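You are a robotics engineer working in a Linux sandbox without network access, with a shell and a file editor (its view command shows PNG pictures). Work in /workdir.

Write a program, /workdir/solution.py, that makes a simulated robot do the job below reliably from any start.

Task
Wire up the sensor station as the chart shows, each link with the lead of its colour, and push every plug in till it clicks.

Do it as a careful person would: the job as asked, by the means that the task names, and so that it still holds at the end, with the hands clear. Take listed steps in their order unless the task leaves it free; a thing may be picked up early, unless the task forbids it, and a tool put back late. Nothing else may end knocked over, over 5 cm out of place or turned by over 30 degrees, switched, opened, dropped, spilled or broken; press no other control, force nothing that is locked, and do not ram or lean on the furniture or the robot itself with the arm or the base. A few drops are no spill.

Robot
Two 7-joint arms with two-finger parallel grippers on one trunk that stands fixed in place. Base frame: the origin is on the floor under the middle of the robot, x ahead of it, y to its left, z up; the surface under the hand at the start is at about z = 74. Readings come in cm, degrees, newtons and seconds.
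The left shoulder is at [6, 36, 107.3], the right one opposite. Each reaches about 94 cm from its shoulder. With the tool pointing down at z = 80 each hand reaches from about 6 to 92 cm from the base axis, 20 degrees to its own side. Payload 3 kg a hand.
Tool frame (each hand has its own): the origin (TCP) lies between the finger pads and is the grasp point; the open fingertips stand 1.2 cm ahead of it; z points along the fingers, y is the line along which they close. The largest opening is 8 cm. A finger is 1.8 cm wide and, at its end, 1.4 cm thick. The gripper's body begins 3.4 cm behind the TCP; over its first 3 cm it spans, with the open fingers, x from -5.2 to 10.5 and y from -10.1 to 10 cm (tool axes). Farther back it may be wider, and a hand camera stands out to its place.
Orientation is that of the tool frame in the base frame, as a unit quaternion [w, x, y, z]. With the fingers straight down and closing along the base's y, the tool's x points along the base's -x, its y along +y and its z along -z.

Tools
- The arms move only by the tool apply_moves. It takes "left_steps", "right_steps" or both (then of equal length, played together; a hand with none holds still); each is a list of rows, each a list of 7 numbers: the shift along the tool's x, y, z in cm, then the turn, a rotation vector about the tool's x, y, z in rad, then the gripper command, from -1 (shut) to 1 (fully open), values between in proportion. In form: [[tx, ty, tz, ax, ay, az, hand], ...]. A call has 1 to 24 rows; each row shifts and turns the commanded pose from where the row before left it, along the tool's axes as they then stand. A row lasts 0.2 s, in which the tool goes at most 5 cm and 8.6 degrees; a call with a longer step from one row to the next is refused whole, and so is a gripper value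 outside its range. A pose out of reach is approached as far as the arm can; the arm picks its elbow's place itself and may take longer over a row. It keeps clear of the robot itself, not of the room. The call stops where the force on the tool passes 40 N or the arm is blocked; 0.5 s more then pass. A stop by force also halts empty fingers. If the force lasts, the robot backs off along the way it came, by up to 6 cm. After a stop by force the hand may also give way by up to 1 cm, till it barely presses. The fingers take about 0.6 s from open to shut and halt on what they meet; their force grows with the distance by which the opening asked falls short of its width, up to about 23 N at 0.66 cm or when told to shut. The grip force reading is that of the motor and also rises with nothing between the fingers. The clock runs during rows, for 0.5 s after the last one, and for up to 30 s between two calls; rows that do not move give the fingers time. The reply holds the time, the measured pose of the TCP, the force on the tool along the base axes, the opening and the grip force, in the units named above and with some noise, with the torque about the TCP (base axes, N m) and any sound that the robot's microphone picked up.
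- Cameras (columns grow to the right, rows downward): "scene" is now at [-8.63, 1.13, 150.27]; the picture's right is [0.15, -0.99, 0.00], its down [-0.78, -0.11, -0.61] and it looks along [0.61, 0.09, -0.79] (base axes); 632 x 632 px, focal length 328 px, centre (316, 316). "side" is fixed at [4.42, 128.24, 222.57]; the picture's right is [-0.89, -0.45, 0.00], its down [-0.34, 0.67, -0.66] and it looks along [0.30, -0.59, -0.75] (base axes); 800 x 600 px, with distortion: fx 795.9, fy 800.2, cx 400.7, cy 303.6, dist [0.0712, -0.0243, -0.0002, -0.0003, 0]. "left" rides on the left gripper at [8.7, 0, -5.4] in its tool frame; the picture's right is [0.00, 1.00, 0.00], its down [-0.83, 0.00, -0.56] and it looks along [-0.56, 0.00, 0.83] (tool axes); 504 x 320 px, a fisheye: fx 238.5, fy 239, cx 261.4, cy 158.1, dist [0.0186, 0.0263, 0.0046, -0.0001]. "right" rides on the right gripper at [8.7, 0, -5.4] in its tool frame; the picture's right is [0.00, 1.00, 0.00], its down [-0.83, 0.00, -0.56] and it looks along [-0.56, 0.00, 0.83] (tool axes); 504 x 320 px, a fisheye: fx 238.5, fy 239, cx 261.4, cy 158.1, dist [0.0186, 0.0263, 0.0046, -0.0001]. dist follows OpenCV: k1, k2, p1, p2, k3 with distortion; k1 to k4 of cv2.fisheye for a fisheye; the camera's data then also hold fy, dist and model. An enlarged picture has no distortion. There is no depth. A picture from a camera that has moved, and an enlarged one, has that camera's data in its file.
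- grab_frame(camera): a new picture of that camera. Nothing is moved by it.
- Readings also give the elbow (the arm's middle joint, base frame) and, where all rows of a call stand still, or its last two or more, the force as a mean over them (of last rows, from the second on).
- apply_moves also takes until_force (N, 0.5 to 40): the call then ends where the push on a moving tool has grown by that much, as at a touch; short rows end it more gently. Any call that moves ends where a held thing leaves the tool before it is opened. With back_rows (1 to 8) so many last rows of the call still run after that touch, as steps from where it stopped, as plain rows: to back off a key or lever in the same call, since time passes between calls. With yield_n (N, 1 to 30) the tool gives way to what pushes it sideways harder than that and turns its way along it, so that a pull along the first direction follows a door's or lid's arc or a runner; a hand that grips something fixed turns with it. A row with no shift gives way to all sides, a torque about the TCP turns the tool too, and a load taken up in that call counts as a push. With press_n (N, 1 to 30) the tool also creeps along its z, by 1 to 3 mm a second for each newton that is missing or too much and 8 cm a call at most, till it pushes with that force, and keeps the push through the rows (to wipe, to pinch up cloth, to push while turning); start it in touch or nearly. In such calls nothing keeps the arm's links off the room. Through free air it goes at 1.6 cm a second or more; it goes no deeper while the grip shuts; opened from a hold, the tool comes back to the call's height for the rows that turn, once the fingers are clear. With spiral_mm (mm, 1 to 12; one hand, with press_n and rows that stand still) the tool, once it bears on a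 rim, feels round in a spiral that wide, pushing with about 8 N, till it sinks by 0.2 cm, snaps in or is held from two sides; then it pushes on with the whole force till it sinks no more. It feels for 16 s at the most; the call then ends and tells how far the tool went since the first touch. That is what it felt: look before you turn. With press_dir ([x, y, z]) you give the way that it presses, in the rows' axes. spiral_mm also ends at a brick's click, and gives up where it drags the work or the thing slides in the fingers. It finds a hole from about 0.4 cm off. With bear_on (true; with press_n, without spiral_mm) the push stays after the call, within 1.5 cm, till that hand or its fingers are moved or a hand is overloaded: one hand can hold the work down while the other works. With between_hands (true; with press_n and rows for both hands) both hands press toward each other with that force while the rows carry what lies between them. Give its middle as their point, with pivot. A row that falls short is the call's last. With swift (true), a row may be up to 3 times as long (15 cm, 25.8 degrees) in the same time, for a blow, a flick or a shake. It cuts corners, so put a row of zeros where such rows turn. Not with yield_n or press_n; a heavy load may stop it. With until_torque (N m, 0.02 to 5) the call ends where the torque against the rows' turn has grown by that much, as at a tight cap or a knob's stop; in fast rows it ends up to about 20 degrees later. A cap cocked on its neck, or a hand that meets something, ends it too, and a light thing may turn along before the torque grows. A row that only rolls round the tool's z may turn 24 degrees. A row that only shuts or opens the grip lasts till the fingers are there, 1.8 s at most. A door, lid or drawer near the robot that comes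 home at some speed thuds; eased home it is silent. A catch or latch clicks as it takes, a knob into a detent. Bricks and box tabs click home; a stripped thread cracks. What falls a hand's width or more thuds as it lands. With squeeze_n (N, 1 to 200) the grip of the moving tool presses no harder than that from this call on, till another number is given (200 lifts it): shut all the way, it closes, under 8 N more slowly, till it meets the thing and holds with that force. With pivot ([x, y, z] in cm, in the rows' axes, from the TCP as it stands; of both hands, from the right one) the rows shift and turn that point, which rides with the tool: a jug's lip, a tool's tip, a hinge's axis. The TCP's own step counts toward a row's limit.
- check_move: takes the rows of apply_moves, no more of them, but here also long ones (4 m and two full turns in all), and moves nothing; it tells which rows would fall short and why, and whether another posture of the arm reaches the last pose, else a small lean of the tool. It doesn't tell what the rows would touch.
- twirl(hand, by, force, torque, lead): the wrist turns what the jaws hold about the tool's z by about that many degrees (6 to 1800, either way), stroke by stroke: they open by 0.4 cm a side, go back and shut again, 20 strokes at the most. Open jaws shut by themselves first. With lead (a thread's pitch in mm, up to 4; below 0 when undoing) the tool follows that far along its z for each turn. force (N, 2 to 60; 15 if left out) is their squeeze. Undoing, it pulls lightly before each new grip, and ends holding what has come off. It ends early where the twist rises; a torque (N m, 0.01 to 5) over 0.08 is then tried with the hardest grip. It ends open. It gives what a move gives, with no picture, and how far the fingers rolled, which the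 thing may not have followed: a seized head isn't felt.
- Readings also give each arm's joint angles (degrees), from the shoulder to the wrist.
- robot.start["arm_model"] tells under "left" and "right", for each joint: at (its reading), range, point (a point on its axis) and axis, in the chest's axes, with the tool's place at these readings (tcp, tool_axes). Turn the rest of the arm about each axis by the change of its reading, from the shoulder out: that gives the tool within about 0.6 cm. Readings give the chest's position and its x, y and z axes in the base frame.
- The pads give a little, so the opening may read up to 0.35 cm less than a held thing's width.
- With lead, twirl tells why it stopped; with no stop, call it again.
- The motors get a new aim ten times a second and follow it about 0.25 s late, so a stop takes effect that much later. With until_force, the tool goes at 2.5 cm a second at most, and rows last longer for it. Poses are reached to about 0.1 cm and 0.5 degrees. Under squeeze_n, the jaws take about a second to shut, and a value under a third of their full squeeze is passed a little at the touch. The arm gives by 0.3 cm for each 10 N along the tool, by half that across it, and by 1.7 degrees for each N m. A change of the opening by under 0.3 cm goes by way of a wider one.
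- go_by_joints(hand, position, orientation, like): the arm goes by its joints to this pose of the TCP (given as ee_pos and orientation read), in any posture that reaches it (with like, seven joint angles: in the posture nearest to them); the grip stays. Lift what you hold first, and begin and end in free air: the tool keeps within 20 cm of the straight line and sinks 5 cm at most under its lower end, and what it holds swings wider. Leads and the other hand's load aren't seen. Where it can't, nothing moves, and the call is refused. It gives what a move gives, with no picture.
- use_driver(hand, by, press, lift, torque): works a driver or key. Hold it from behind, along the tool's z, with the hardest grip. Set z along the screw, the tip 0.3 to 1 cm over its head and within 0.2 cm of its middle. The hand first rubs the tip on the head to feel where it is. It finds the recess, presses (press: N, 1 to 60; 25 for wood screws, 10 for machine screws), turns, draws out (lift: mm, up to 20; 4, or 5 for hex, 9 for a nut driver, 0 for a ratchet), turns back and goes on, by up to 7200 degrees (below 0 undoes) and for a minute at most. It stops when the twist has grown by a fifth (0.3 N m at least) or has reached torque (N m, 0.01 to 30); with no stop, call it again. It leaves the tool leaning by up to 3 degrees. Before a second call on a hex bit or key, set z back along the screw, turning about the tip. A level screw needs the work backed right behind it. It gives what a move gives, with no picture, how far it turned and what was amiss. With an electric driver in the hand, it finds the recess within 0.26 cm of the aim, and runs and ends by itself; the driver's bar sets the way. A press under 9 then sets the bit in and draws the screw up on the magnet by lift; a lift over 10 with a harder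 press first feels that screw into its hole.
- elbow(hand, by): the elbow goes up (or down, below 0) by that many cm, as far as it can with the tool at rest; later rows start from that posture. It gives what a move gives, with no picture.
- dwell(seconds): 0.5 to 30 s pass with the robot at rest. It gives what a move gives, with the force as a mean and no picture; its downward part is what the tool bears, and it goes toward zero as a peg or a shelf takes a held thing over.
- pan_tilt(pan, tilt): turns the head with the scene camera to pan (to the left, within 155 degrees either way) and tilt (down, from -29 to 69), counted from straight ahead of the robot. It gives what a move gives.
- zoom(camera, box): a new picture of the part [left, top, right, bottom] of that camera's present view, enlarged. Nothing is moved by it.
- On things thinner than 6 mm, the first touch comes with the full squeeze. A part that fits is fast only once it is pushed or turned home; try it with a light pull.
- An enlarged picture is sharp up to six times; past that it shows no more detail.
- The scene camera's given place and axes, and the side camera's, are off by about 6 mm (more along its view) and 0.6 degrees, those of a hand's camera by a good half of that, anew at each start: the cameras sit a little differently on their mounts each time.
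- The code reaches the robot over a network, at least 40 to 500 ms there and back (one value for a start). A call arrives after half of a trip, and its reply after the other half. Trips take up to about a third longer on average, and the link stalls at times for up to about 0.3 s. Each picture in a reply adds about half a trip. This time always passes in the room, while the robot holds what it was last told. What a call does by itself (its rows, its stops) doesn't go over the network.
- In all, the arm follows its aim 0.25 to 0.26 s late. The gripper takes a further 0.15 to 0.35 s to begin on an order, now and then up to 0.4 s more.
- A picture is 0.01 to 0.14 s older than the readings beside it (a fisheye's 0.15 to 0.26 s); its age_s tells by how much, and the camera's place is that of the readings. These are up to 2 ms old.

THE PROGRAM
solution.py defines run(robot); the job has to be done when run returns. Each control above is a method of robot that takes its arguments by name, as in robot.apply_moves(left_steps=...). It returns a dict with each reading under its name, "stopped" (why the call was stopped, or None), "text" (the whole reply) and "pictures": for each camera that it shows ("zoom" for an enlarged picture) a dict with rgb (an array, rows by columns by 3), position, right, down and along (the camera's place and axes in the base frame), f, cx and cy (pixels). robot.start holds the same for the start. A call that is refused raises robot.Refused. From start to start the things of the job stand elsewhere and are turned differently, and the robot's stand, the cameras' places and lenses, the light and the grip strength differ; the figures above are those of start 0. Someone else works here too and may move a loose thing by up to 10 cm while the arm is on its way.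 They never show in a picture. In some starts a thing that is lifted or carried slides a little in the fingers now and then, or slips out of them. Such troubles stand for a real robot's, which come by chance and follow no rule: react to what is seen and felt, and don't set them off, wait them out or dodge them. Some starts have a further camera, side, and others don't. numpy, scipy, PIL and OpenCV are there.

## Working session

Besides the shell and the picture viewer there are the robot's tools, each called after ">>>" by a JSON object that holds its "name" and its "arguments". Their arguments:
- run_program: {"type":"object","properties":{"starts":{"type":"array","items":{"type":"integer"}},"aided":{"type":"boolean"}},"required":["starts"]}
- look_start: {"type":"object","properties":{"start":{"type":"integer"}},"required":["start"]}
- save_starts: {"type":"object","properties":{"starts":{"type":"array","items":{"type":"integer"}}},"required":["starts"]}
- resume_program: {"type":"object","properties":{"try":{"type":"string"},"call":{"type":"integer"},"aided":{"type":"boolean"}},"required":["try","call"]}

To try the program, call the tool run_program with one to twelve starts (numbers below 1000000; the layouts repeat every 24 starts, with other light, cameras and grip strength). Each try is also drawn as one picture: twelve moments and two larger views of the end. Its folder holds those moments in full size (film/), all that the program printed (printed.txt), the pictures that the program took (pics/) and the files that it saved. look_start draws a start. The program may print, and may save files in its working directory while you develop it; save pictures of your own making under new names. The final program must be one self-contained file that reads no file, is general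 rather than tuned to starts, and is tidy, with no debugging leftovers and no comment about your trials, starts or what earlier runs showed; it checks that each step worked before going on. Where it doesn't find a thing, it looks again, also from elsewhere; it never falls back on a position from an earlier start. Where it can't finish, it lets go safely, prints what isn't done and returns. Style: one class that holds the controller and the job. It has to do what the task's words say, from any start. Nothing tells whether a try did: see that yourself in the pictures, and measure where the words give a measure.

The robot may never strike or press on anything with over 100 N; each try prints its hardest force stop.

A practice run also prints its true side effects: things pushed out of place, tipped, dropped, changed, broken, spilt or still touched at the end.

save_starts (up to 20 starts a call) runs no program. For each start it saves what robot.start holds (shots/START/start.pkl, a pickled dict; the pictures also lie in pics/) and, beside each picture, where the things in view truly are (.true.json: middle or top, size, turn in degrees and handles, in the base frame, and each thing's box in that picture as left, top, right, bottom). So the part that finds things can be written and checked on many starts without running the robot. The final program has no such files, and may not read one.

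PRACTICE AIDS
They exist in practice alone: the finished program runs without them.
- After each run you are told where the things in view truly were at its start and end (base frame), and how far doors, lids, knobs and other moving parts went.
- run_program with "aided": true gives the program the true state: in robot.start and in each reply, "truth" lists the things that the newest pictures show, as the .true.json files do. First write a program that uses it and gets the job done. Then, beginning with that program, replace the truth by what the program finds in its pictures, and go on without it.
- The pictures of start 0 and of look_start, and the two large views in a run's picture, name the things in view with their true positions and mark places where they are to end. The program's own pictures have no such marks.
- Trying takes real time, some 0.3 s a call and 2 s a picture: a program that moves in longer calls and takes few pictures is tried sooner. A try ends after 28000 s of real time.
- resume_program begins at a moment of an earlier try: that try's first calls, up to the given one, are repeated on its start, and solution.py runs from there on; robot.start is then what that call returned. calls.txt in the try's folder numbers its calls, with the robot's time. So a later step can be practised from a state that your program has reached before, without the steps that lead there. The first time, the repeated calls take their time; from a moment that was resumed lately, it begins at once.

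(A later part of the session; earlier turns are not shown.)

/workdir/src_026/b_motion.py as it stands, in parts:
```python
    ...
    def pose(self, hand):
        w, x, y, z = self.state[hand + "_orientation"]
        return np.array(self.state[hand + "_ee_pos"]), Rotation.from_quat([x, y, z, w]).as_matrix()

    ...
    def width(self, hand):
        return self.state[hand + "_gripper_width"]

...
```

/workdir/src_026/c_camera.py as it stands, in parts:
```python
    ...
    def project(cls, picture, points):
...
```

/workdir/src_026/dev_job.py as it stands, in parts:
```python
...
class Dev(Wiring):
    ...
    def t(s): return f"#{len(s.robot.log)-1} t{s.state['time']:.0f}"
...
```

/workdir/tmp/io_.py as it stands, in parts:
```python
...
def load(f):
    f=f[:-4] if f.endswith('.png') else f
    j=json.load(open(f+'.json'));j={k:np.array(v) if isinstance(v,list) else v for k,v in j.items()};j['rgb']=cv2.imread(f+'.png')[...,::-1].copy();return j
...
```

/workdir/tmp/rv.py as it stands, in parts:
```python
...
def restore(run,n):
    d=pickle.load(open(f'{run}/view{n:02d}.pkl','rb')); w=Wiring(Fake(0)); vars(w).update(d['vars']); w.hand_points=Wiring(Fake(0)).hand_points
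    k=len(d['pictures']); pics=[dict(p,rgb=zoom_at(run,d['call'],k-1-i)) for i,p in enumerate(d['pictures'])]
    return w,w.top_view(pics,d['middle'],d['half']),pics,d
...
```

```bash
cd /workdir && cat src/c_camera.py src/dev_job.py src/dev_rec.py; cat tmp/seq.py tmp/rv.py; cat runs/026_start150/steps.txt | head -80
```

```text
    # ----------------------------------------------------------------- cameras

    @staticmethod
    def camera_axes(picture):
        return np.stack([picture["right"], picture["down"], picture["along"]], -1)

    @classmethod
    def corrected(cls, picture, error):
        """The picture with its camera shifted and turned by an error given in the camera's axes."""
        axes = cls.camera_axes(picture)
        right, down, along = (axes @ Rotation.from_rotvec(error[3:]).as_matrix()).T
        return dict(picture, position=picture["position"] + axes @ error[:3], right=right, down=down, along=along)

    @classmethod
    def project(cls, picture, points):
        local = (np.asarray(points, float) - picture["position"]) @ cls.camera_axes(picture)
        if picture.get("model") == "fisheye":
            radius = np.maximum(np.linalg.norm(local[..., :2], axis=-1), 1e-9)
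            angle = np.arctan2(radius, local[..., 2])
            scale = angle * np.polyval(np.r_[picture["dist"][::-1], 1.0], angle ** 2) / radius
        else:
            scale = 1.0 / np.maximum(local[..., 2], 1e-3)
        return local[..., :2] * scale[..., None] * picture["f"] + [picture["cx"], picture["cy"]]

    @staticmethod
    def sample(image, pixels, outside=0.0):
        """The image's values at pixels given as (column, row) in the last axis."""
        flat = np.clip(pixels.reshape(-1, 2), -1e4, 1e4).astype(np.float32) - 0.5
        padded = np.vstack([flat, np.zeros((-len(flat) % 1024, 2), np.float32)]).reshape(-1, 1024, 2)
        values = cv2.remap(image, padded, None, cv2.INTER_LINEAR, borderValue=(outside,) * 4)
        return values.reshape(-1, *image.shape[2:])[:len(flat)].reshape(*pixels.shape[:-1], *image.shape[2:])

    @classmethod
    def colours_at(cls, pictures, points):
        """The colours of points, each from the picture that has it most central; NaN where none has it."""
        colours = np.full(points.shape, np.nan, np.float32)
        best = np.full(points.shape[:-1], 0.497)
        for picture in pictures:
            pixels = cls.project(picture, points)
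            offside = np.abs(pixels / picture["rgb"].shape[1::-1] - 0.5).max(-1)
            better = offside < best
            colours[better] = cls.sample(picture["rgb"].astype(np.float32), pixels)[better]
            best = np.minimum(best, offside)
        return colours

    @staticmethod
    def plane(corner, right, down, size, step):
        """A grid of points on a plane, as rows and columns."""
        columns, rows = (np.arange(round(length / step)) * step for length in size)
        return corner + columns[None, :, None] * right + rows[:, None, None] * down

    def hand_lens(self, hand):
        """The hand's camera in the tool's own axes."""
        lens = dict(self.state["pictures"][hand])
        place, axes = self.pose(hand)
        lens["position"] = lens["position"] - place
        return dict(lens, **{key: axes.T @ lens[key] for key in ("position", "right", "down", "along")})

    def turn_head(self, pan, tilt):
        self.call("pan_tilt", pan=pan, tilt=tilt)
        self.lenses["scene"] = self.call("grab_frame", camera="scene")["pictures"]["scene"]

    def zoom(self, camera, points):
        """An enlarged picture that takes in the points."""
        lens, free_side = self.lenses[camera], -UP
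        if camera in HANDS:
            place, axes = self.pose(camera)
            points = (np.asarray(points) - place) @ axes
            free_side = axes @ [0.68, 0.0, 0.73]    # the fingers hide what lies on the other side
        pixels = self.project(lens, points).reshape(-1, 2)
        size = np.array(lens["rgb"].shape[1::-1])
        half = np.clip(np.ptp(pixels, axis=0).max() / 2, size.max() / 12, size.min() / 2)
        middle = np.clip((pixels.min(0) + pixels.max(0)) / 2, half, size - half)
        box = [int(x) for x in np.r_[middle - half, middle + half]]
        picture = self.call("zoom", camera=camera, box=box)["pictures"]["zoom"]
        return self.corrected({**picture, "free side": free_side}, self.mount_error[camera])

    def aim(self, hand, target, yaw, tilt, distance, elevation):
        """The stance from which the hand's camera sees the target from this far and this high."""
        elevation = np.radians(elevation)
        eye = target + distance * (UP * np.sin(elevation) - self.heading(yaw) * np.cos(elevation))
        return eye - self.tool_axes(yaw, tilt) @ self.lenses[hand]["position"], yaw, tilt

    @staticmethod
    def corners(middle, *half):
        return np.asarray(middle) + np.array(half) * (np.indices((2, 2, 2)).reshape(3, -1).T * 2 - 1)

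USE_TRUTH=True
def F(x):
    if isinstance(x,(tuple,list)): return '('+' '.join(F(a) for a in x)+')'
    if isinstance(x,np.ndarray) and x.ndim: return '['+' '.join(f'{a:.1f}' for a in x.ravel())+']'
    if isinstance(x,(float,np.floating)) or isinstance(x,np.ndarray): return f'{float(x):.2f}'
    if isinstance(x,dict): return 'V'
    return str(x)
LOG=[]
def H(a): return [x for x in a if isinstance(x,str)][0]
def say(*a): LOG.append(' '.join(str(x) for x in a))
class Dev(Wiring):
    nheld=0; nview=0
    def t(s): return f"#{len(s.robot.log)-1} t{s.state['time']:.0f}"
    def zoom(s,c,p):
        x=super().zoom(c,p); s.lastpic=x; return x
    def call(s,control,**kw):
        r=super().call(control,**kw)
        if r.get('stopped') and 'until_force' not in kw and 'press_n' not in kw: say('   STOP',s.t(),r['stopped'][:100])
        if control=='go_by_joints': say('   joints',s.t(),r[kw['hand']+'_joint angles'],r[kw['hand']+'_ee_pos'],r['stopped'])
        for l in r['text'].splitlines():
            if l.startswith('heard'): say('   ',s.t(),l)
        return r
    def look(s):
        pickle.dump({k:v for k,v in vars(s).items() if k not in('robot','state','lastpic')},open(f'state{len(s.robot.log)-1}.pkl','wb')) if False else None
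        s.shots=[]; v=super().look(); return v
    def top_view(s,pictures,middle,half):
        s.nview+=1
        pickle.dump(dict(pictures=[{k:v for k,v in p.items() if k!='rgb'} for p in pictures],call=len(s.robot.log)-1,middle=middle,half=half,truth=s.robot.last.get('truth'),
            vars={k:v for k,v in vars(s).items() if k not in('robot','lastpic','lenses')}),open(f'view{s.nview:02d}.pkl','wb'))
        return super().top_view(pictures,middle,half)
    def truth_plug(s,pl):
        T=s.robot.last.get('truth')
        if not T: return None
        T=T['things'] if isinstance(T,dict) else T
        T=[x for x in T if x['name'].endswith('plug')]
        return min(T,key=lambda x:np.linalg.norm(np.array(x['centre'])-pl)) if T else None
    def held_plug(s,hand,trust):
        out=super().held_plug(hand,trust); pl,ax=s.pose(hand); tr=s.truth_plug(pl); s.nheld+=1
        pickle.dump(dict(picture={k:v for k,v in s.lastpic.items() if k!='rgb'},call=len(s.robot.log)-1,hand=hand,state={k:v for k,v in s.state.items() if k not in('pictures','truth')},truth=tr),open(f'held{s.nheld:02d}.pkl','wb'))
        lv=s.tool_axes(0.,PLUG_TILT)
        say('   held',s.nheld,np.round(lv@out[0],2),F(out[1:]),'true',tr and (np.round(lv@ax.T@(tr['centre']-pl),2),tr['tilt'],tr['yaw']))
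        return out
def logged(name,pre=True):
    def f(s,*a,**k):
        if pre: say(s.t(),f'v{s.nview}',name,F(a)[1:-1])
        r=getattr(Wiring,name)(s,*a,**k)
        if not pre: say('  ',s.t(),name,F(a[1:])[1:-1],'->',F(r),'at',F(s.stance(H(a))),'w',s.width(H(a)))
        return r
    setattr(Dev,name,f)
for n in('relay','begin_anew','plug_in','push_home','looks_from_hands'): logged(n)
for n in('grasp','press','put_down','hang_and_lay','carry'): logged(n,False)
def run(robot):
    r=Rec(robot); w=Dev(r); t0=time.time()
    try: w.work()
    except Exception as e:
        import traceback; say(traceback.format_exc()[-700:]); print('EXC',repr(e))
    finally:
        r.save(); open('steps.txt','w').write('\n'.join(LOG)+'\n')
        print('plugged',sorted(w.plugged),'drags',sum(' relay ' in l for l in LOG),'anew',sum(' begin_anew ' in l for l in LOG),'picks',sum(' plug_in ' in l for l in LOG),'presses',sum(' press ' in l for l in LOG),'t',w.state['time'],'real',int(time.time()-t0))

import pickle, time
np.set_printoptions(precision=2,suppress=True,linewidth=170)
class Rec:
    def __init__(s,r):
        s.r=r; s.start=r.start; s.Refused=r.Refused; s.log=[('start',{},s.strip(r.start))]; s.last=r.start
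    def strip(s,x):
        y=dict(x)
        if 'pictures' in y: y['pictures']={k:{a:b for a,b in v.items() if a!='rgb'} for k,v in x['pictures'].items()}
        return y
    def __getattr__(s,n):
        def f(**kw):
            x=getattr(s.r,n)(**kw); s.log.append((n,kw,s.strip(x))); s.last=x; return x
        return f
    def save(s): pickle.dump(s.log,open('log.pkl','wb'))
"""seq.py run:side:view,view...: tiles rectified scene views"""
import sys; sys.path[:0]=['src','tmp']
from rv import *
ims=[]
for a in sys.argv[1:]:
  r,side,ns=a.split(':'); run=glob.glob(f'runs/{r}*')[0]
  for n in map(int,ns.split(',')):
    w,v,pics,d=restore(run,n)
    g=w.plane(w.world([24,{'L':66,'R':8,'M':37}[side],74.2]),-w.across,-w.inward,(74,56),0.2)
    im=np.nan_to_num(w.colours_at(pics,g)).astype(np.uint8)[...,::-1].copy(); cv2.putText(im,f'{run[-2:]} v{n}',(4,16),0,.5,(0,255,255),1); ims.append(im)
while len(ims)%4: ims.append(ims[0]*0)
cv2.imwrite('tmp/a.png',np.vstack([np.hstack(ims[i:i+4]) for i in range(0,len(ims),4)]))
"""rv.py run view...: replays saved views"""
import sys,time,os; sys.path[:0]=['src','tmp']
from io_ import *; import core
from core import *
from t5 import draw
def restore(run,n):
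    d=pickle.load(open(f'{run}/view{n:02d}.pkl','rb')); w=Wiring(Fake(0)); vars(w).update(d['vars']); w.hand_points=Wiring(Fake(0)).hand_points
    k=len(d['pictures']); pics=[dict(p,rgb=zoom_at(run,d['call'],k-1-i)) for i,p in enumerate(d['pictures'])]
    return w,w.top_view(pics,d['middle'],d['half']),pics,d
def plan(w,v,drags=None):
    out=[]
    w.relay=lambda *a:out.append(('relay',a)); w.begin_anew=lambda *a:out.append(('anew',a)); w.plug_in=lambda *a:out.append(('plug',a))
    t=time.time(); w.step(v); return out,round(time.time()-t,1)
if __name__=='__main__':
  run=glob.glob(f'runs/{sys.argv[1]}*')[0]; ims=[]
  for n in map(int,sys.argv[2:]):
    w,v,pics,d=restore(run,n); P=[]; print('view',n,'call',d['call'],sorted(w.plugged))
    for i in range(4):
        if not w.open_sockets(i): continue
        pl=w.find_plugs(v,i); P+=pl
        for p in pl: print('  ',i,p[0][:2],f'{p[1]:.0f} m{p[2]:.2f}','marg',w.plug_margins(i,*p[:2]),'cover %.2f'%w.plug_cover(v,*p[:2]),'missed',w.missed(p[0]))
    if len(pics)>1: print('  ',F(plan(w,v)))
    im=draw(w,v,P,[])
    if len(pics)==1: im=np.hstack([cv2.resize(im,(504,504)),pics[0]['rgb'][::-1,::-1,::-1]])
    ims.append(im)
  W=max(i.shape[1] for i in ims); im=np.vstack([np.pad(i,((0,4),(0,W-i.shape[1]),(0,0))) for i in ims]); s=min(1,1100/im.shape[0],1000/W)
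  cv2.imwrite('tmp/a.png',cv2.resize(im,None,fx=s,fy=s,interpolation=cv2.INTER_AREA))
   joints #33 t62 [-13.1, -44.4, -27.2, 149.8, -19.7, 72.2, -26.9] [30.0, 60.07, 110.02] None
#36 t64 v1 relay 2 right ([66.5 -22.1 75.5] 11.36 28.00) (([87.7 -43.5 114.9] -0.34 31.50) ([87.7 -43.5 110.9] -0.34 31.50) ([79.5 -38.4 99.7] -0.34 30.33) ([69.0 -32.0 91.1] -0.34 29.17) ([62.9 -28.0 77.3] -0.34 28.00)) None
   #46 t94 grasp ([66.2 -22.2 75.5] 1.36 28.00) -> True at ([66.2 -22.1 75.6] 1.61 28.01) w 0.3
   #50 t126 hang_and_lay (([87.7 -43.5 114.9] -0.34 31.50) ([87.7 -43.5 110.9] -0.34 31.50) ([79.5 -38.4 99.7] -0.34 30.33) ([69.0 -32.0 91.1] -0.34 29.17) ([62.9 -28.0 77.3] -0.34 28.00)) None -> True at ([62.8 -28.3 77.3] -0.14 28.24) w 0.3
   #54 t134 put_down  -> None at ([62.8 -28.4 83.5] -0.22 28.24) w 6.99
   joints #56 t138 [-12.7, -44.6, -27.4, 149.8, -19.9, 72.4, -26.7] [29.99, -59.99, 110.02] None
#59 t144 v3 relay 2 right ([69.2 -36.4 75.4] 17.28 3.00) (([88.1 -41.3 118.0] -0.34 34.50) ([88.1 -41.3 114.0] -0.34 34.50) ([79.7 -36.0 101.8] -0.34 24.00) ([69.6 -29.8 91.8] -0.34 13.50) ([62.9 -25.5 77.4] -0.34 3.00)) None
   #68 t168 grasp ([69.4 -36.4 75.4] 7.28 3.00) -> True at ([69.3 -36.4 75.3] 7.46 2.99) w 0.38
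   #72 t200 hang_and_lay (([88.1 -41.3 118.0] -0.34 34.50) ([88.1 -41.3 114.0] -0.34 34.50) ([79.7 -36.0 101.8] -0.34 24.00) ([69.6 -29.8 91.8] -0.34 13.50) ([62.9 -25.5 77.4] -0.34 3.00)) None -> True at ([63.0 -25.3 77.6] -0.45 2.75) w 0.38
   #76 t208 put_down  -> None at ([60.9 -25.4 83.2] -0.45 2.86) w 6.98
    #77 t208 heard: thud, thud, thud
   joints #78 t211 [-12.8, -44.6, -27.4, 149.9, -19.8, 72.2, -27.0] [29.99, -60.02, 109.99] None
#81 t213 v5 plug_in V 1 left ([86.7 47.1 74.8] 10.83 0.99) None
   #88 t232 grasp ([85.5 46.7 75.5] 10.60 17.00) -> True at ([85.5 46.7 75.6] 10.77 16.85) w 1.42
   #93 t268 hang_and_lay (([83.7 60.7 128.5] -0.34 45.00) ([83.7 60.7 123.5] -0.34 45.00) ([61.5 25.5 77.4] -0.34 17.00)) None -> True at ([61.7 25.5 77.4] -0.45 17.13) w 1.41
   held 1 [ 3.6   0.   -0.92] (-1.00) true (array([ 0.8 ,  0.01, -0.84]), 88, 90.0)
   #99 t285 press 15.00 -> False at ([66.4 25.6 79.1] -1.59 16.10) w 1.41
    #100 t285 heard: snap
   #100 t286 press 20.00 -> True at ([66.6 25.6 79.1] -1.59 15.63) w 1.41
   joints #104 t294 [-12.9, -44.6, -27.3, 149.9, -19.9, 72.2, -27.0] [29.98, 60.02, 110.05] None
#107 t296 v7 plug_in V 1 left ([80.9 57.4 74.8] 34.09 0.96) None
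   #115 t316 grasp ([79.8 56.5 75.5] 34.20 17.00) -> True at ([79.8 56.5 75.5] 34.14 17.25) w 1.37
   #118 t357 carry 5 ([69.0 25.4 78.0]) -> True at ([61.7 17.8 77.2] -0.23 17.25) w 1.37
   held 2 [ 3.6   0.   -0.72] (2.00) true (array([ 0.72, -0.04, -0.73]), 94, -88.0)
    #124 t364 heard: snap
   #124 t368 press 15.00 -> True at ([66.6 17.8 78.8] -0.30 14.14) w 1.37
   joints #128 t376 [-12.8, -44.5, -27.3, 149.9, -19.9, 72.4, -26.9] [29.95, 59.99, 110.0] None
#131 t378 v9 plug_in V 0 left ([71.8 58.4 74.8] -8.21 0.97) None
   #141 t398 grasp ([70.7 58.2 75.5] -7.93 17.00) -> True at ([70.6 58.1 75.5] -7.98 17.05) w 1.39
   #146 t435 hang_and_lay (([83.7 61.8 128.5] -0.34 45.00) ([83.7 61.8 123.5] -0.34 45.00) ([61.5 32.9 77.4] -0.34 17.00)) None -> True at ([61.4 32.6 77.4] -0.52 16.91) w 1.38
   held 3 [ 3.59  0.   -0.82] (-3.00) true (array([ 0.98, -0.02, -0.71]), 90, 90.0)
    #150 t439 heard: snap
   #150 t444 press 15.00 -> True at ([66.3 33.0 78.6] 0.07 19.23) w 1.38
   joints #154 t452 [-12.8, -44.5, -27.5, 149.9, -20.0, 72.2, -26.5] [29.97, 60.06, 109.96] None
#157 t455 v11 plug_in V 0 left ([85.8 59.0 74.8] 25.28 0.89) None
   #167 t477 grasp ([84.8 58.3 75.5] 27.45 17.00) -> True at ([84.8 58.3 75.5] 27.78 16.91) w 1.4
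   #170 t523 carry 4 ([69.0 32.9 78.0]) -> True at ([61.7 12.8 77.7] -0.49 16.91) w 1.4
   held 4 [ 3.6   0.   -0.69] (1.00) true (array([ 1.01,  0.03, -0.65]), 91, -90.0)
    #174 t527 heard: snap
   #174 t532 press 15.00 -> True at ([66.5 12.6 78.7] -0.04 15.29) w 1.4
#180 t541 v13 looks_from_hands 
#189 t565 v17 relay 2 right ([75.5 -40.1 75.4] 130.23 3.00) (([88.2 -41.4 119.0] -0.34 35.50) ([88.2 -41.4 115.0] -0.34 35.50) ([79.8 -36.1 102.5] -0.34 24.67) ([69.8 -29.9 92.0] -0.34 13.83) ([62.9 -25.5 77.4] -0.34 3.00)) [101.9 -38.2 74.3]
   #199 t585 grasp ([75.3 -41.6 75.4] 130.23 3.00) -> True at ([75.3 -41.6 75.4] 129.94 2.76) w 0.35
   #204 t616 hang_and_lay (([88.2 -41.4 119.0] -0.34 35.50) ([88.2 -41.4 115.0] -0.34 35.50) ([79.8 -36.1 102.5] -0.34 24.67) ([69.8 -29.9 92.0] -0.34 13.83) ([62.9 -25.5 77.4] -0.34 3.00)) [101.9 -38.2 74.3] -> True at ([62.8 -25.6 77.4] -0.46 2.87) w 0.35
   #208 t624 put_down  -> None at ([60.8 -25.6 83.3] -0.57 2.98) w 7.05
   joints #210 t627 [-12.7, -44.5, -27.5, 149.8, -19.8, 72.3, -26.8] [30.05, -60.0, 110.08] None
#213 t629 v19 plug_in V 2 right ([68.3 -30.8 74.8] 47.63 0.98) None
   #222 t650 grasp ([67.8 -31.8 75.5] 47.47 17.00) -> True at ([67.8 -31.8 75.6] 47.53 17.31) w 1.4
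   #227 t687 hang_and_lay (([87.3 -39.5 128.3] -0.34 45.00) ([87.3 -39.5 123.3] -0.34 45.00) ([61.3 -5.5 77.2] -0.34 17.00)) None -> True at ([61.2 -5.5 77.3] -0.60 16.80) w 1.39
   held 5 [ 3.6   0.   -0.93] (-0.50) true (array([ 1.27, -0.01, -0.83]), 89, -91.0)
    #231 t691 heard: snap
   #231 t696 press 15.00 -> True at ([66.0 -5.4 78.8] -0.54 16.68) w 1.39
   joints #235 t704 [-12.8, -44.4, -27.4, 149.7, -19.7, 72.4, -27.0] [30.0, -60.04, 110.04] None
#238 t705 v21 plug_in V 2 right ([79.3 -33.7 74.8] -62.75 0.99) None
   #245 t723 grasp ([79.2 -32.9 75.5] -62.43 17.00) -> True at ([79.2 -33.0 75.5] -62.70 16.60) w 1.39
   #248 t763 carry 2 ([68.8 -5.5 77.8]) -> True at ([61.0 2.3 77.1] -0.28 17.14) w 1.4
   held 6 [ 3.6   0.   -0.73] (1.50) true (array([ 1.07, -0.  , -0.69]), 91, 91.0)
    #253 t768 heard: snap
   #253 t776 press 15.00 -> True at ([66.2 2.2 78.7] -0.25 15.74) w 1.4
#259 t785 v23 looks_from_hands 
   joints #267 t805 [-13.0, -44.5, -27.4, 149.9, -19.7, 72.2, -26.9] [29.96, 60.04, 109.95] None
#277 t824 v30 looks_from_hands 
   joints #285 t844 [-12.9, -44.4, -27.4, 149.7, -19.6, 72.3, -26.8] [30.0, 60.06, 110.03] None
   joints #293 t863 [-12.8, -44.6, -27.4, 149.9, -19.9, 72.2, -26.9] [29.96, -60.04, 110.02] None
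```

```bash
cd /workdir && cat tmp/io_.py | head -40; python3 - <<'E'
import pickle,numpy as np
np.set_printoptions(precision=1,suppress=True,linewidth=170)
L=pickle.load(open('runs/026_start150/log.pkl','rb'))
for i in range(60,81):
    n,kw,x=L[i]
    T=x.get('truth'); 
    T=T['things'] if isinstance(T,dict) else T
    g=[(t['name'],np.round(t['centre'],1).tolist()) for t in (T or []) if 'green' in t['name']]
    print(i,n,x.get('time'),x.get('right_ee_pos'),x.get('right_gripper_width'),x.get('right_force'),list(x.get('pictures',{})),g)
E
ls runs/026_start150/ runs/026_start150/pics | head -60
```

```text
import json,glob,pickle,numpy as np,cv2
np.set_printoptions(precision=2,suppress=True,linewidth=170)
def load(f):
    f=f[:-4] if f.endswith('.png') else f
    j=json.load(open(f+'.json'));j={k:np.array(v) if isinstance(v,list) else v for k,v in j.items()};j['rgb']=cv2.imread(f+'.png')[...,::-1].copy();return j
def zooms(run): return sorted(glob.glob(f'{run}/pics/*zoom.png'))
def truth(s):
    T={}
    for f in glob.glob(f'shots/{s%24}/pics/*.true.json'):
        for t in json.load(open(f))['things']: T[(t['name'],tuple(t['centre']))]=t
    return list(T.values())
class Fake:
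    def __init__(s,n=0): s.start=pickle.load(open(f'shots/{n%24}/start.pkl','rb'))
_logs={}
def zoom_at(run,call,back=0):
    if run not in _logs: _logs[run]=([i for i,x in enumerate(pickle.load(open(run+'/log.pkl','rb'))) if x[0]=='zoom'],sorted(zooms(run),key=lambda f:int(f.split('/')[-1].split('_')[0])))
    calls,files=_logs[run]; k=max(i for i,c in enumerate(calls) if c<=call)
    return cv2.imread(files[k-back+len(files)-len(calls)])[...,::-1].copy()
def F(x):
    if isinstance(x,(tuple,list)): return '('+' '.join(F(a) for a in x)+')'
    if isinstance(x,dict): return 'V'
    if isinstance(x,np.ndarray) and x.ndim: return '['+' '.join(f'{a:.1f}' for a in x.ravel())+']'
    if isinstance(x,(float,np.floating,np.ndarray)): return f'{float(x):.2f}'
    return str(x)
60 apply_moves 155.0 [69.02, -36.14, 83.0] 1.95 [0.6, 0.3, 0.4] [] [('green lead', [70.4, -34.0, 74.3]), ('green plug', [83.8, -31.2, 74.8]), ('green plug', [83.9, -35.3, 74.8])]
61 zoom None None None None ['zoom'] [('green lead', [70.4, -34.0, 74.3]), ('green plug', [83.8, -31.2, 74.8]), ('green plug', [83.9, -35.3, 74.8])]
62 apply_moves 157.9 [69.42, -36.33, 77.58] 1.95 [-0.8, 0.5, -0.2] [] [('green lead', [70.4, -34.0, 74.3]), ('green plug', [83.8, -31.2, 74.8]), ('green plug', [83.9, -35.3, 74.8])]
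63 apply_moves 159.7 [69.48, -36.57, 75.98] 1.95 [-0.6, -0.2, -0.5] [] [('green lead', [70.4, -34.0, 74.3]), ('green plug', [83.8, -31.2, 74.8]), ('green plug', [83.9, -35.3, 74.8])]
64 apply_moves 161.9 [69.4, -36.37, 75.47] 1.95 [-0.2, 0.7, -0.6] [] [('green lead', [70.4, -34.0, 74.3]), ('green plug', [83.8, -31.2, 74.8]), ('green plug', [83.9, -35.3, 74.7])]
65 apply_moves 163.1 [69.42, -36.37, 75.36] 1.95 [-0.6, 0.3, 0.1] [] [('green lead', [70.4, -34.0, 74.3]), ('green plug', [83.8, -31.2, 74.8]), ('green plug', [83.9, -35.3, 74.7])]
66 apply_moves 164.2 [69.41, -36.38, 75.34] 1.95 [0.0, -0.6, -0.2] [] [('green lead', [70.4, -34.0, 74.3]), ('green plug', [83.8, -31.2, 74.8]), ('green plug', [83.9, -35.3, 74.7])]
67 apply_moves 165.4 [69.31, -36.39, 75.35] 1.95 [0.1, 0.4, 0.7] [] [('green lead', [70.4, -34.0, 74.3]), ('green plug', [83.8, -31.2, 74.8]), ('green plug', [83.9, -35.3, 74.7])]
68 apply_moves 167.7 [69.29, -36.35, 75.28] 0.38 [0.0, 0.1, -0.2] [] [('green lead', [70.3, -33.9, 74.3]), ('green plug', [83.8, -31.2, 74.8]), ('green plug', [83.9, -35.3, 74.7])]
69 apply_moves 186.1 [64.96, -36.78, 118.06] 0.38 [0.5, 0.3, -1.0] [] [('green lead', [64.2, -37.1, 105.6]), ('green plug', [62.7, -37.7, 84.0]), ('green plug', [71.3, -36.8, 105.9])]
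70 apply_moves 191.9 [87.98, -41.29, 118.03] 0.38 [1.3, 0.0, -0.7] [] [('green lead', [87.4, -41.3, 105.6]), ('green plug', [86.9, -41.0, 84.1]), ('green plug', [93.9, -41.5, 105.6])]
71 apply_moves 194.5 [87.98, -41.29, 118.03] 0.38 [0.9, 0.5, -1.4] [] [('green lead', [87.6, -41.4, 105.5]), ('green plug', [87.3, -41.5, 84.1]), ('green plug', [93.9, -40.9, 105.6])]
72 apply_moves 199.5 [62.98, -25.33, 77.63] 0.38 [0.6, -0.2, 0.1] [] [('green lead', [64.1, -30.0, 75.4]), ('green plug', [77.9, -35.2, 74.8]), ('green plug', [75.7, -31.9, 74.8])]
73 apply_moves 201.4 [60.97, -25.4, 77.64] 0.38 [0.7, -0.3, -0.5] [] [('green lead', [62.4, -29.8, 75.3]), ('green plug', [76.3, -34.6, 74.8]), ('green plug', [73.9, -31.6, 74.7])]
74 apply_moves 203.3 [60.99, -25.46, 75.78] 0.38 [1.0, 0.8, -0.2] [] [('green lead', [62.3, -30.0, 74.7]), ('green plug', [76.2, -34.5, 74.7]), ('green plug', [74.1, -31.6, 74.7])]
75 apply_moves 206.1 [60.99, -25.46, 75.79] 6.98 [0.4, 0.2, 0.6] [] [('green lead', [62.4, -29.9, 74.7]), ('green plug', [76.1, -34.5, 74.7]), ('green plug', [74.1, -31.5, 74.7])]
76 apply_moves 207.7 [60.87, -25.39, 83.17] 6.98 [1.0, 0.1, 0.7] [] [('green lead', [62.4, -29.8, 74.7]), ('green plug', [76.2, -34.4, 74.8]), ('green plug', [74.1, -31.6, 74.7])]
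77 apply_moves 211.2 [29.86, -59.84, 110.32] 6.98 [-1.3, -0.9, -0.4] [] [('green lead', [34.5, -60.0, 0.5]), ('green plug', [41.0, -44.0, 0.8]), ('green plug', [36.2, -53.7, 0.8])]
78 go_by_joints 212.7 [29.99, -60.02, 109.99] 6.98 [-0.4, 0.0, 0.1] [] [('green lead', [34.5, -60.0, 0.5]), ('green plug', [41.0, -44.0, 0.8]), ('green plug', [36.2, -53.7, 0.8])]
79 zoom None None None None ['zoom'] [('green lead', [34.5, -60.0, 0.5]), ('green plug', [41.0, -44.0, 0.8]), ('green plug', [36.2, -53.7, 0.8])]
80 zoom None None None None ['zoom'] [('green lead', [34.5, -60.0, 0.5]), ('green plug', [41.0, -44.0, 0.8]), ('green plug', [36.2, -53.7, 0.8])]
runs/026_start150/:
calls.txt
film
film.png
held01.pkl
held02.pkl
held03.pkl
held04.pkl
held05.pkl
held06.pkl
log.pkl
pics
printed.txt
solution.py
steps.txt
view01.pkl
view02.pkl
view03.pkl
view04.pkl
view05.pkl
view06.pkl
view07.pkl
view08.pkl
view09.pkl
view10.pkl
view11.pkl
view12.pkl
view13.pkl
view14.pkl
view15.pkl
view16.pkl
view17.pkl
view18.pkl
view19.pkl
view20.pkl
view21.pkl
view22.pkl
view23.pkl
view24.pkl
view25.pkl
view26.pkl
view27.pkl
view28.pkl
view29.pkl
view30.pkl
view31.pkl
view32.pkl
view33.pkl
view34.pkl
view35.pkl
view36.pkl

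runs/026_start150/pics:
000_left.json
000_left.png
000_right.json
000_right.png
000_scene.json
000_scene.png
000_side.json
```

```bash
cd /workdir && ls runs/026_start150/film; sed -n 68,82p runs/026_start150/calls.txt | cut -c1-220; cat runs/026_start150/printed.txt; python3 tmp/seq.py 026_start150:R:1,3,5,7; python3 - <<'E'
import pickle,numpy as np
L=pickle.load(open('/workdir/runs/026_start150/log.pkl','rb'))
for i in (74,75,76,77):
    n,kw,x=L[i]
    T=x.get('truth'); T=T['things'] if isinstance(T,dict) else T
    print(i,[t for t in T if t['name']=='green lead'])
print(L[77][2]['text'][:900])
E
```

```text
00_0s.png
01_19s.png
02_46s.png
03_87s.png
04_129s.png
05_186s.png
06_268s.png
07_355s.png
08_447s.png
09_553s.png
10_687s.png
11_865s.png
68 167.7 s apply_moves
69 186.1 s apply_moves
70 191.9 s apply_moves
71 194.5 s apply_moves
72 199.5 s apply_moves
73 201.4 s apply_moves
74 203.3 s apply_moves
75 206.1 s apply_moves
76 207.7 s apply_moves
77 211.2 s apply_moves
78 212.7 s go_by_joints
79 213.2 s zoom
80 213.9 s zoom
81 214.6 s zoom
82 221.7 s apply_moves
Not done: there is no way to take hold of the remaining leads. Links of the chart not wired, counted from the top: [4].
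plugged [1, 2, 4, 5, 6, 7] drags 3 anew 0 picks 6 presses 7 t 864.5 real 1949
74 [{'name': 'green lead', 'centre': [62.3, -30.0, 74.7], 'corners': [[53.7, -31.0, 74.2], [73.6, -33.9, 74.7], [71.7, -30.5, 74.7], [53.7, -27.3, 74.4]], 'top_z': 75.3}]
75 [{'name': 'green lead', 'centre': [62.4, -29.9, 74.7], 'corners': [[54.3, -31.9, 74.2], [73.5, -33.9, 74.8], [71.8, -30.3, 74.7], [54.0, -27.4, 74.2]], 'top_z': 75.3}]
76 [{'name': 'green lead', 'centre': [62.4, -29.8, 74.7], 'corners': [[54.1, -31.4, 74.2], [73.6, -33.9, 74.8], [71.8, -30.3, 74.7], [54.0, -27.4, 74.3]], 'top_z': 75.3}]
77 [{'name': 'green lead', 'centre': [34.5, -60.0, 0.5], 'corners': [[26.9, -62.6, 0.2], [35.2, -68.4, 0.2], [40.3, -46.6, 0.8], [40.3, -46.6, 0.8]], 'top_z': 1.0}]
time: 211.2
left_ee_pos: [30.02, 60.01, 110.02]
left_orientation: [0.0, -0.001, 1.0, 0.0]
left_force: [0.2, 1.2, 0.4]
left_moment: [0.0, 0.0, 0.01]
left_gripper_width: 7.97
left_grasp_force: 0.0
left_joint angles: [-13.2, -44.3, -27.1, 149.8, -19.5, 72.2, -27.0]
left_elbow: [-11.33, 35.65, 135.0]
right_ee_pos: [29.86, -59.84, 110.32]
right_orientation: [0.004, -0.001, 1.0, 0.001]
right_force: [-1.3, -0.9, -0.4]
right_moment: [0.0, 0.03, 0.0]
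right_gripper_width: 6.98
right_grasp_force: 0.1
right_joint angles: [-0.8, -50.7, -36.3, 149.1, -27.8, 76.6, -19.1]
right_elbow: [-14.31, -40.81, 132.36]
right joints allow a turn about the tool's z of: [220.0, -220.0]
chest position: [0.0, -0.01, 107.3]
chest axes: [[1.0, -0.0001, -0.0001], [0.0001, 1.0, 0.0001], [0.0001, -0.0001, 1.0]]
head pan, tilt: [5.1, 42.0]
heard: thud, thud, thud
```

View /workdir/tmp/a.png

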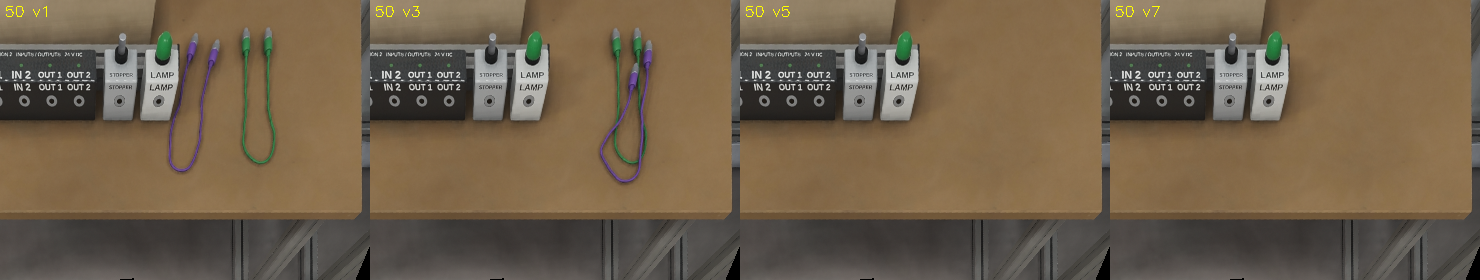

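```bash
cd /workdir && python3 - <<'E'
import pickle,numpy as np
L=pickle.load(open('/workdir/runs/026_start150/log.pkl','rb'))
for i in list(range(45,56))+list(range(67,79))+[100,189]:
    n,kw,x=L[i]
    T=x.get('truth'); T=T['things'] if isinstance(T,dict) else T
    print(i,x.get('right_ee_pos'),x.get('right_gripper_width'),[(t['centre'],t.get('top_z')) for t in T if 'purple' in t['name']])
E
python3 - <<'E'
import sys; sys.path[:0]=['/workdir/src','/workdir/tmp']
import os; os.chdir('/workdir')
from rv import *
run='runs/026_start150'
w,v,pics,d=restore(run,4)
a=pics[0]['rgb'][...,::-1]
b=cv2.imread(run+'/film/05_186s.png'); print(b.shape)
b=cv2.resize(b,None,fx=a.shape[0]/b.shape[0],fy=a.shape[0]/b.shape[0])
cv2.imwrite('tmp/a.png',np.hstack([a,b]))
E
```

```text
45 [66.21, -22.16, 75.64] 2.02 [([69.1, -19.6, 74.3], 74.7), ([82.9, -20.4, 74.7], None), ([81.7, -24.6, 74.7], None)]
46 [66.2, -22.15, 75.63] 0.3 [([69.1, -19.7, 74.3], 74.7), ([82.9, -20.4, 74.7], None), ([81.7, -24.6, 74.7], None)]
47 [63.08, -22.18, 114.93] 0.31 [([61.3, -22.4, 102.5], 113.5), ([59.9, -22.8, 82.3], None), ([67.6, -22.4, 99.1], None)]
48 [84.25, -40.45, 115.18] 0.31 [([82.9, -39.9, 102.8], 113.8), ([82.8, -38.1, 82.7], None), ([88.9, -41.1, 99.4], None)]
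49 [87.85, -43.62, 115.09] 0.28 [([86.1, -43.0, 102.7], 113.7), ([85.3, -41.5, 82.6], None), ([92.0, -43.7, 99.2], None)]
50 [62.82, -28.26, 77.35] 0.3 [([66.4, -33.5, 75.2], 75.9), ([81.7, -37.1, 74.8], None), ([77.1, -34.4, 74.8], None)]
51 [62.83, -28.27, 77.26] 0.3 [([66.5, -33.5, 75.1], 75.8), ([81.7, -37.1, 74.8], None), ([77.1, -34.4, 74.8], None)]
52 [62.81, -28.24, 76.08] 0.29 [([66.3, -33.7, 74.8], 75.1), ([81.6, -37.4, 74.8], None), ([76.8, -34.6, 74.8], None)]
53 [62.81, -28.24, 76.09] 6.99 [([66.3, -33.6, 74.7], 75.1), ([81.5, -37.4, 74.8], None), ([77.0, -34.5, 74.8], None)]
54 [62.8, -28.35, 83.55] 6.99 [([66.3, -33.6, 74.7], 75.1), ([81.5, -37.4, 74.8], None), ([77.0, -34.5, 74.8], None)]
55 [30.4, -59.93, 110.17] 6.99 [([66.3, -33.6, 74.7], 75.1), ([81.5, -37.4, 74.8], None), ([77.0, -34.5, 74.8], None)]
67 [69.31, -36.39, 75.35] 1.95 [([66.7, -33.5, 74.7], 75.1), ([82.0, -36.9, 74.7], None), ([77.2, -34.4, 74.8], None)]
68 [69.29, -36.35, 75.28] 0.38 [([66.7, -33.7, 74.7], 75.1), ([82.0, -36.9, 74.7], None), ([77.2, -34.4, 74.8], None)]
69 [64.96, -36.78, 118.06] 0.38 [([63.0, -36.8, 105.1], 118.3), ([70.9, -38.5, 108.5], None), ([62.8, -35.4, 82.8], None)]
70 [87.98, -41.29, 118.03] 0.38 [([85.6, -41.3, 105.1], 118.3), ([93.5, -42.9, 108.3], None), ([84.2, -39.8, 82.7], None)]
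71 [87.98, -41.29, 118.03] 0.38 [([86.1, -41.3, 105.1], 118.3), ([93.6, -42.9, 108.3], None), ([85.9, -39.8, 82.7], None)]
72 [62.98, -25.33, 77.63] 0.38 [([62.8, -27.8, 75.8], 77.8), ([73.0, -32.5, 75.2], None), ([74.8, -36.1, 74.8], None)]
73 [60.97, -25.4, 77.64] 0.38 [([61.0, -26.7, 75.4], 77.2), ([71.3, -32.0, 74.7], None), ([72.9, -35.1, 74.8], None)]
74 [60.99, -25.46, 75.78] 0.38 [([61.0, -26.8, 74.8], 75.5), ([71.6, -32.2, 74.7], None), ([72.6, -35.2, 74.8], None)]
75 [60.99, -25.46, 75.79] 6.98 [([60.8, -27.8, 75.0], 77.3), ([71.9, -32.6, 74.7], None), ([72.3, -35.2, 74.8], None)]
76 [60.87, -25.39, 83.17] 6.98 [([60.7, -28.1, 78.1], 84.3), ([68.8, -32.0, 76.1], None), ([72.4, -35.0, 74.8], None)]
77 [29.86, -59.84, 110.32] 6.98 [([29.3, -63.9, 98.1], 111.4), ([33.1, -66.1, 100.7], None), ([33.2, -63.8, 76.3], None)]
78 [29.99, -60.02, 109.99] 6.98 [([28.4, -62.2, 97.8], 111.0), ([33.1, -65.0, 100.1], None), ([30.4, -58.2, 76.0], None)]
100 [29.93, -60.01, 110.01] 6.98 [([27.3, -63.7, 97.8], 111.1), ([33.3, -65.7, 100.3], None), ([26.9, -62.3, 75.5], None)]
189 None None [([77.0, -37.7, 91.4], 102.4), ([83.3, -31.5, 91.7], None), ([66.6, -34.8, 75.2], None)]
(400, 640, 3)
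```

View /workdir/tmp/a.png

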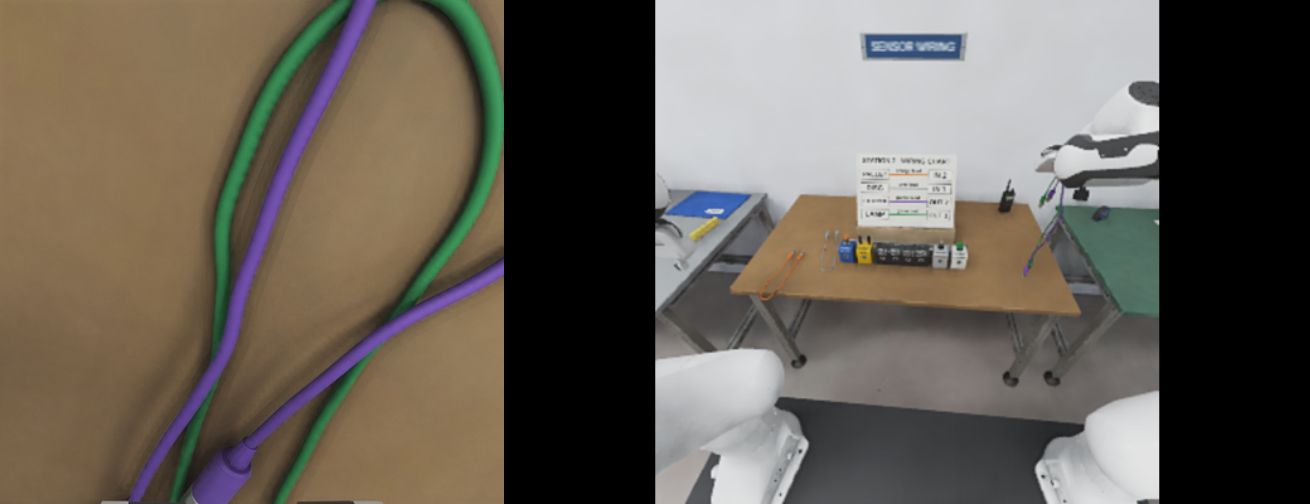

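```bash
cd /workdir && python3 - <<'E'
import sys; sys.path[:0]=['/workdir/src','/workdir/tmp']
from rv import *
run='runs/026_start150'
ims=[]
for n in (14,17,18):
    w,v,pics,d=restore(run,n)
    ims.append(pics[0]['rgb'][...,::-1]); print(n,d['call'],pics[0]['rgb'].shape)
s=cv2.imread(run+'/pics/000_right.png'); print(s.shape)
ims.append(np.pad(s,((0,504-320),(0,0),(0,0))))
cv2.imwrite('tmp/a.png',cv2.resize(np.hstack(ims),None,fx=.75,fy=.75,interpolation=cv2.INTER_AREA))
E
grep -l "thud" runs/02[3-6]*/steps.txt
```

```text
14 182 (504, 504, 3)
17 189 (504, 504, 3)
18 191 (504, 504, 3)
(320, 504, 3)
runs/023_start1/steps.txt
runs/023_start10/steps.txt
runs/023_start22/steps.txt
runs/023_start4/steps.txt
runs/023_start8/steps.txt
runs/023_start9/steps.txt
runs/024_start115/steps.txt
runs/024_start40/steps.txt
runs/024_start72/steps.txt
runs/024_start75/steps.txt
runs/025_start123/steps.txt
runs/026_start150/steps.txt
```

View /workdir/tmp/a.png

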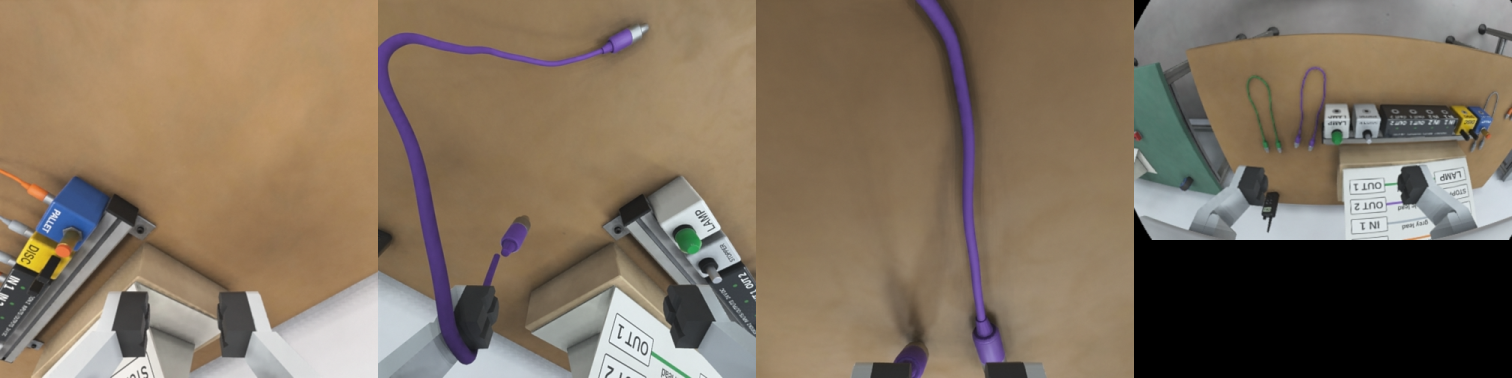

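```bash
cd /workdir && cat > tmp/fb.py <<'E'
import sys; sys.path[:0]=['/workdir/src','/workdir/tmp']
from rv import *
def pts(width,side):
    a,b=(x.ravel() for x in np.meshgrid(np.linspace(0,1,5),np.linspace(0,1,9)))
    h=width/2
    face=np.c_[0.9+0*a,h+0.2+0.45*a,-0.8+1.6*b]
    ledge=np.c_[-0.3+1.2*b,h+0.2+0.45*a,-0.95+0*a]
    return np.vstack([face,ledge])*[1,side,1]
if __name__=='__main__':
  run='runs/026_start150'; ims=[]
  for n,hand in ((14,'left'),(17,'right')):
    w,v,pics,d=restore(run,n); p=pics[0]
    pl,ax=w.pose(hand); im=cv2.resize(p['rgb'][...,::-1],None,fx=3,fy=3,interpolation=cv2.INTER_CUBIC)
    print(w.width(hand),w.mount_error[hand])
    for s in (-1,1):
        for q in w.project(p,pl+pts(w.width(hand),s)@ax.T): cv2.circle(im,tuple(int(x) for x in q*3),1,(0,255,255),-1)
    ims.append(im[1050:,:])
  cv2.imwrite('tmp/a.png',np.vstack(ims))
E
python3 tmp/fb.py
```

```text
2.77 [-0.09 -0.05  0.77  0.   -0.    0.  ]
6.98 [-0.24  0.03  0.42 -0.    0.    0.  ]
```

View /workdir/tmp/a.png

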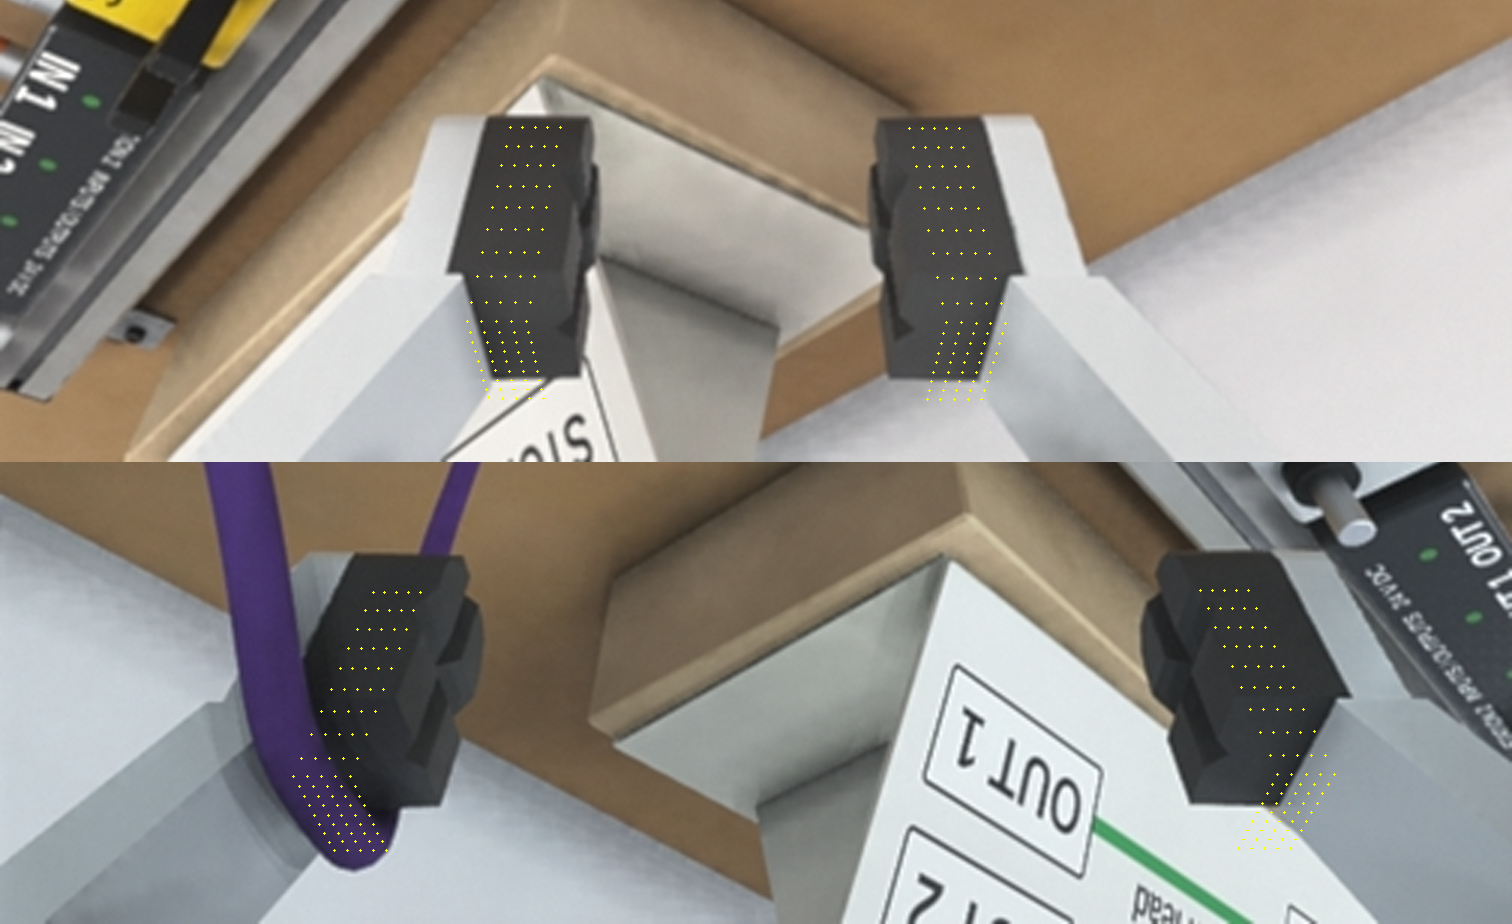

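```bash
cd /workdir && cat build.sh tmp/ed.py && cat > src/dev_ride.py <<'E'
def T(r):
    T=r.get('truth'); T=T['things'] if isinstance(T,dict) else T
    return [(t['name'][:3],t['centre'],t.get('top_z')) for t in T if t['name'].endswith('lead')]
def run(robot):
    r=robot.apply_moves(right_steps=[[0,0,0,0,0,0,1.0]]*4)
    r=robot.grab_frame(camera='right'); print(T(r))
    r=robot.grab_frame(camera='scene'); print(T(r))
E
./build.sh dev_ride.py; tail -5 solution.py
```

```text
#!/bin/bash
# build.sh [dev file]
cd /workdir; cat src/[a-z]_*.py > src/core.py
if [ -n "$1" ]; then cat src/core.py src/dev_rec.py src/$1 > solution.py; else cat src/core.py src/final_run.py > solution.py; fi
python3 -m py_compile solution.py
def sub(f,a,b,n=1):
    f='src/'+f; s=open(f).read(); assert s.count(a)>=1,(f,a); open(f,'w').write(s.replace(a,b) if n==0 else s.replace(a,b,n))
def between(f,start,end,new):
    f='src/'+f; s=open(f).read(); i=s.index(start); j=s.index(end,i) if end else len(s); open(f,'w').write(s[:i]+new+s[j:])
    return [(t['name'][:3],t['centre'],t.get('top_z')) for t in T if t['name'].endswith('lead')]
def run(robot):
    r=robot.apply_moves(right_steps=[[0,0,0,0,0,0,1.0]]*4)
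    r=robot.grab_frame(camera='right'); print(T(r))
    r=robot.grab_frame(camera='scene'); print(T(r))
```

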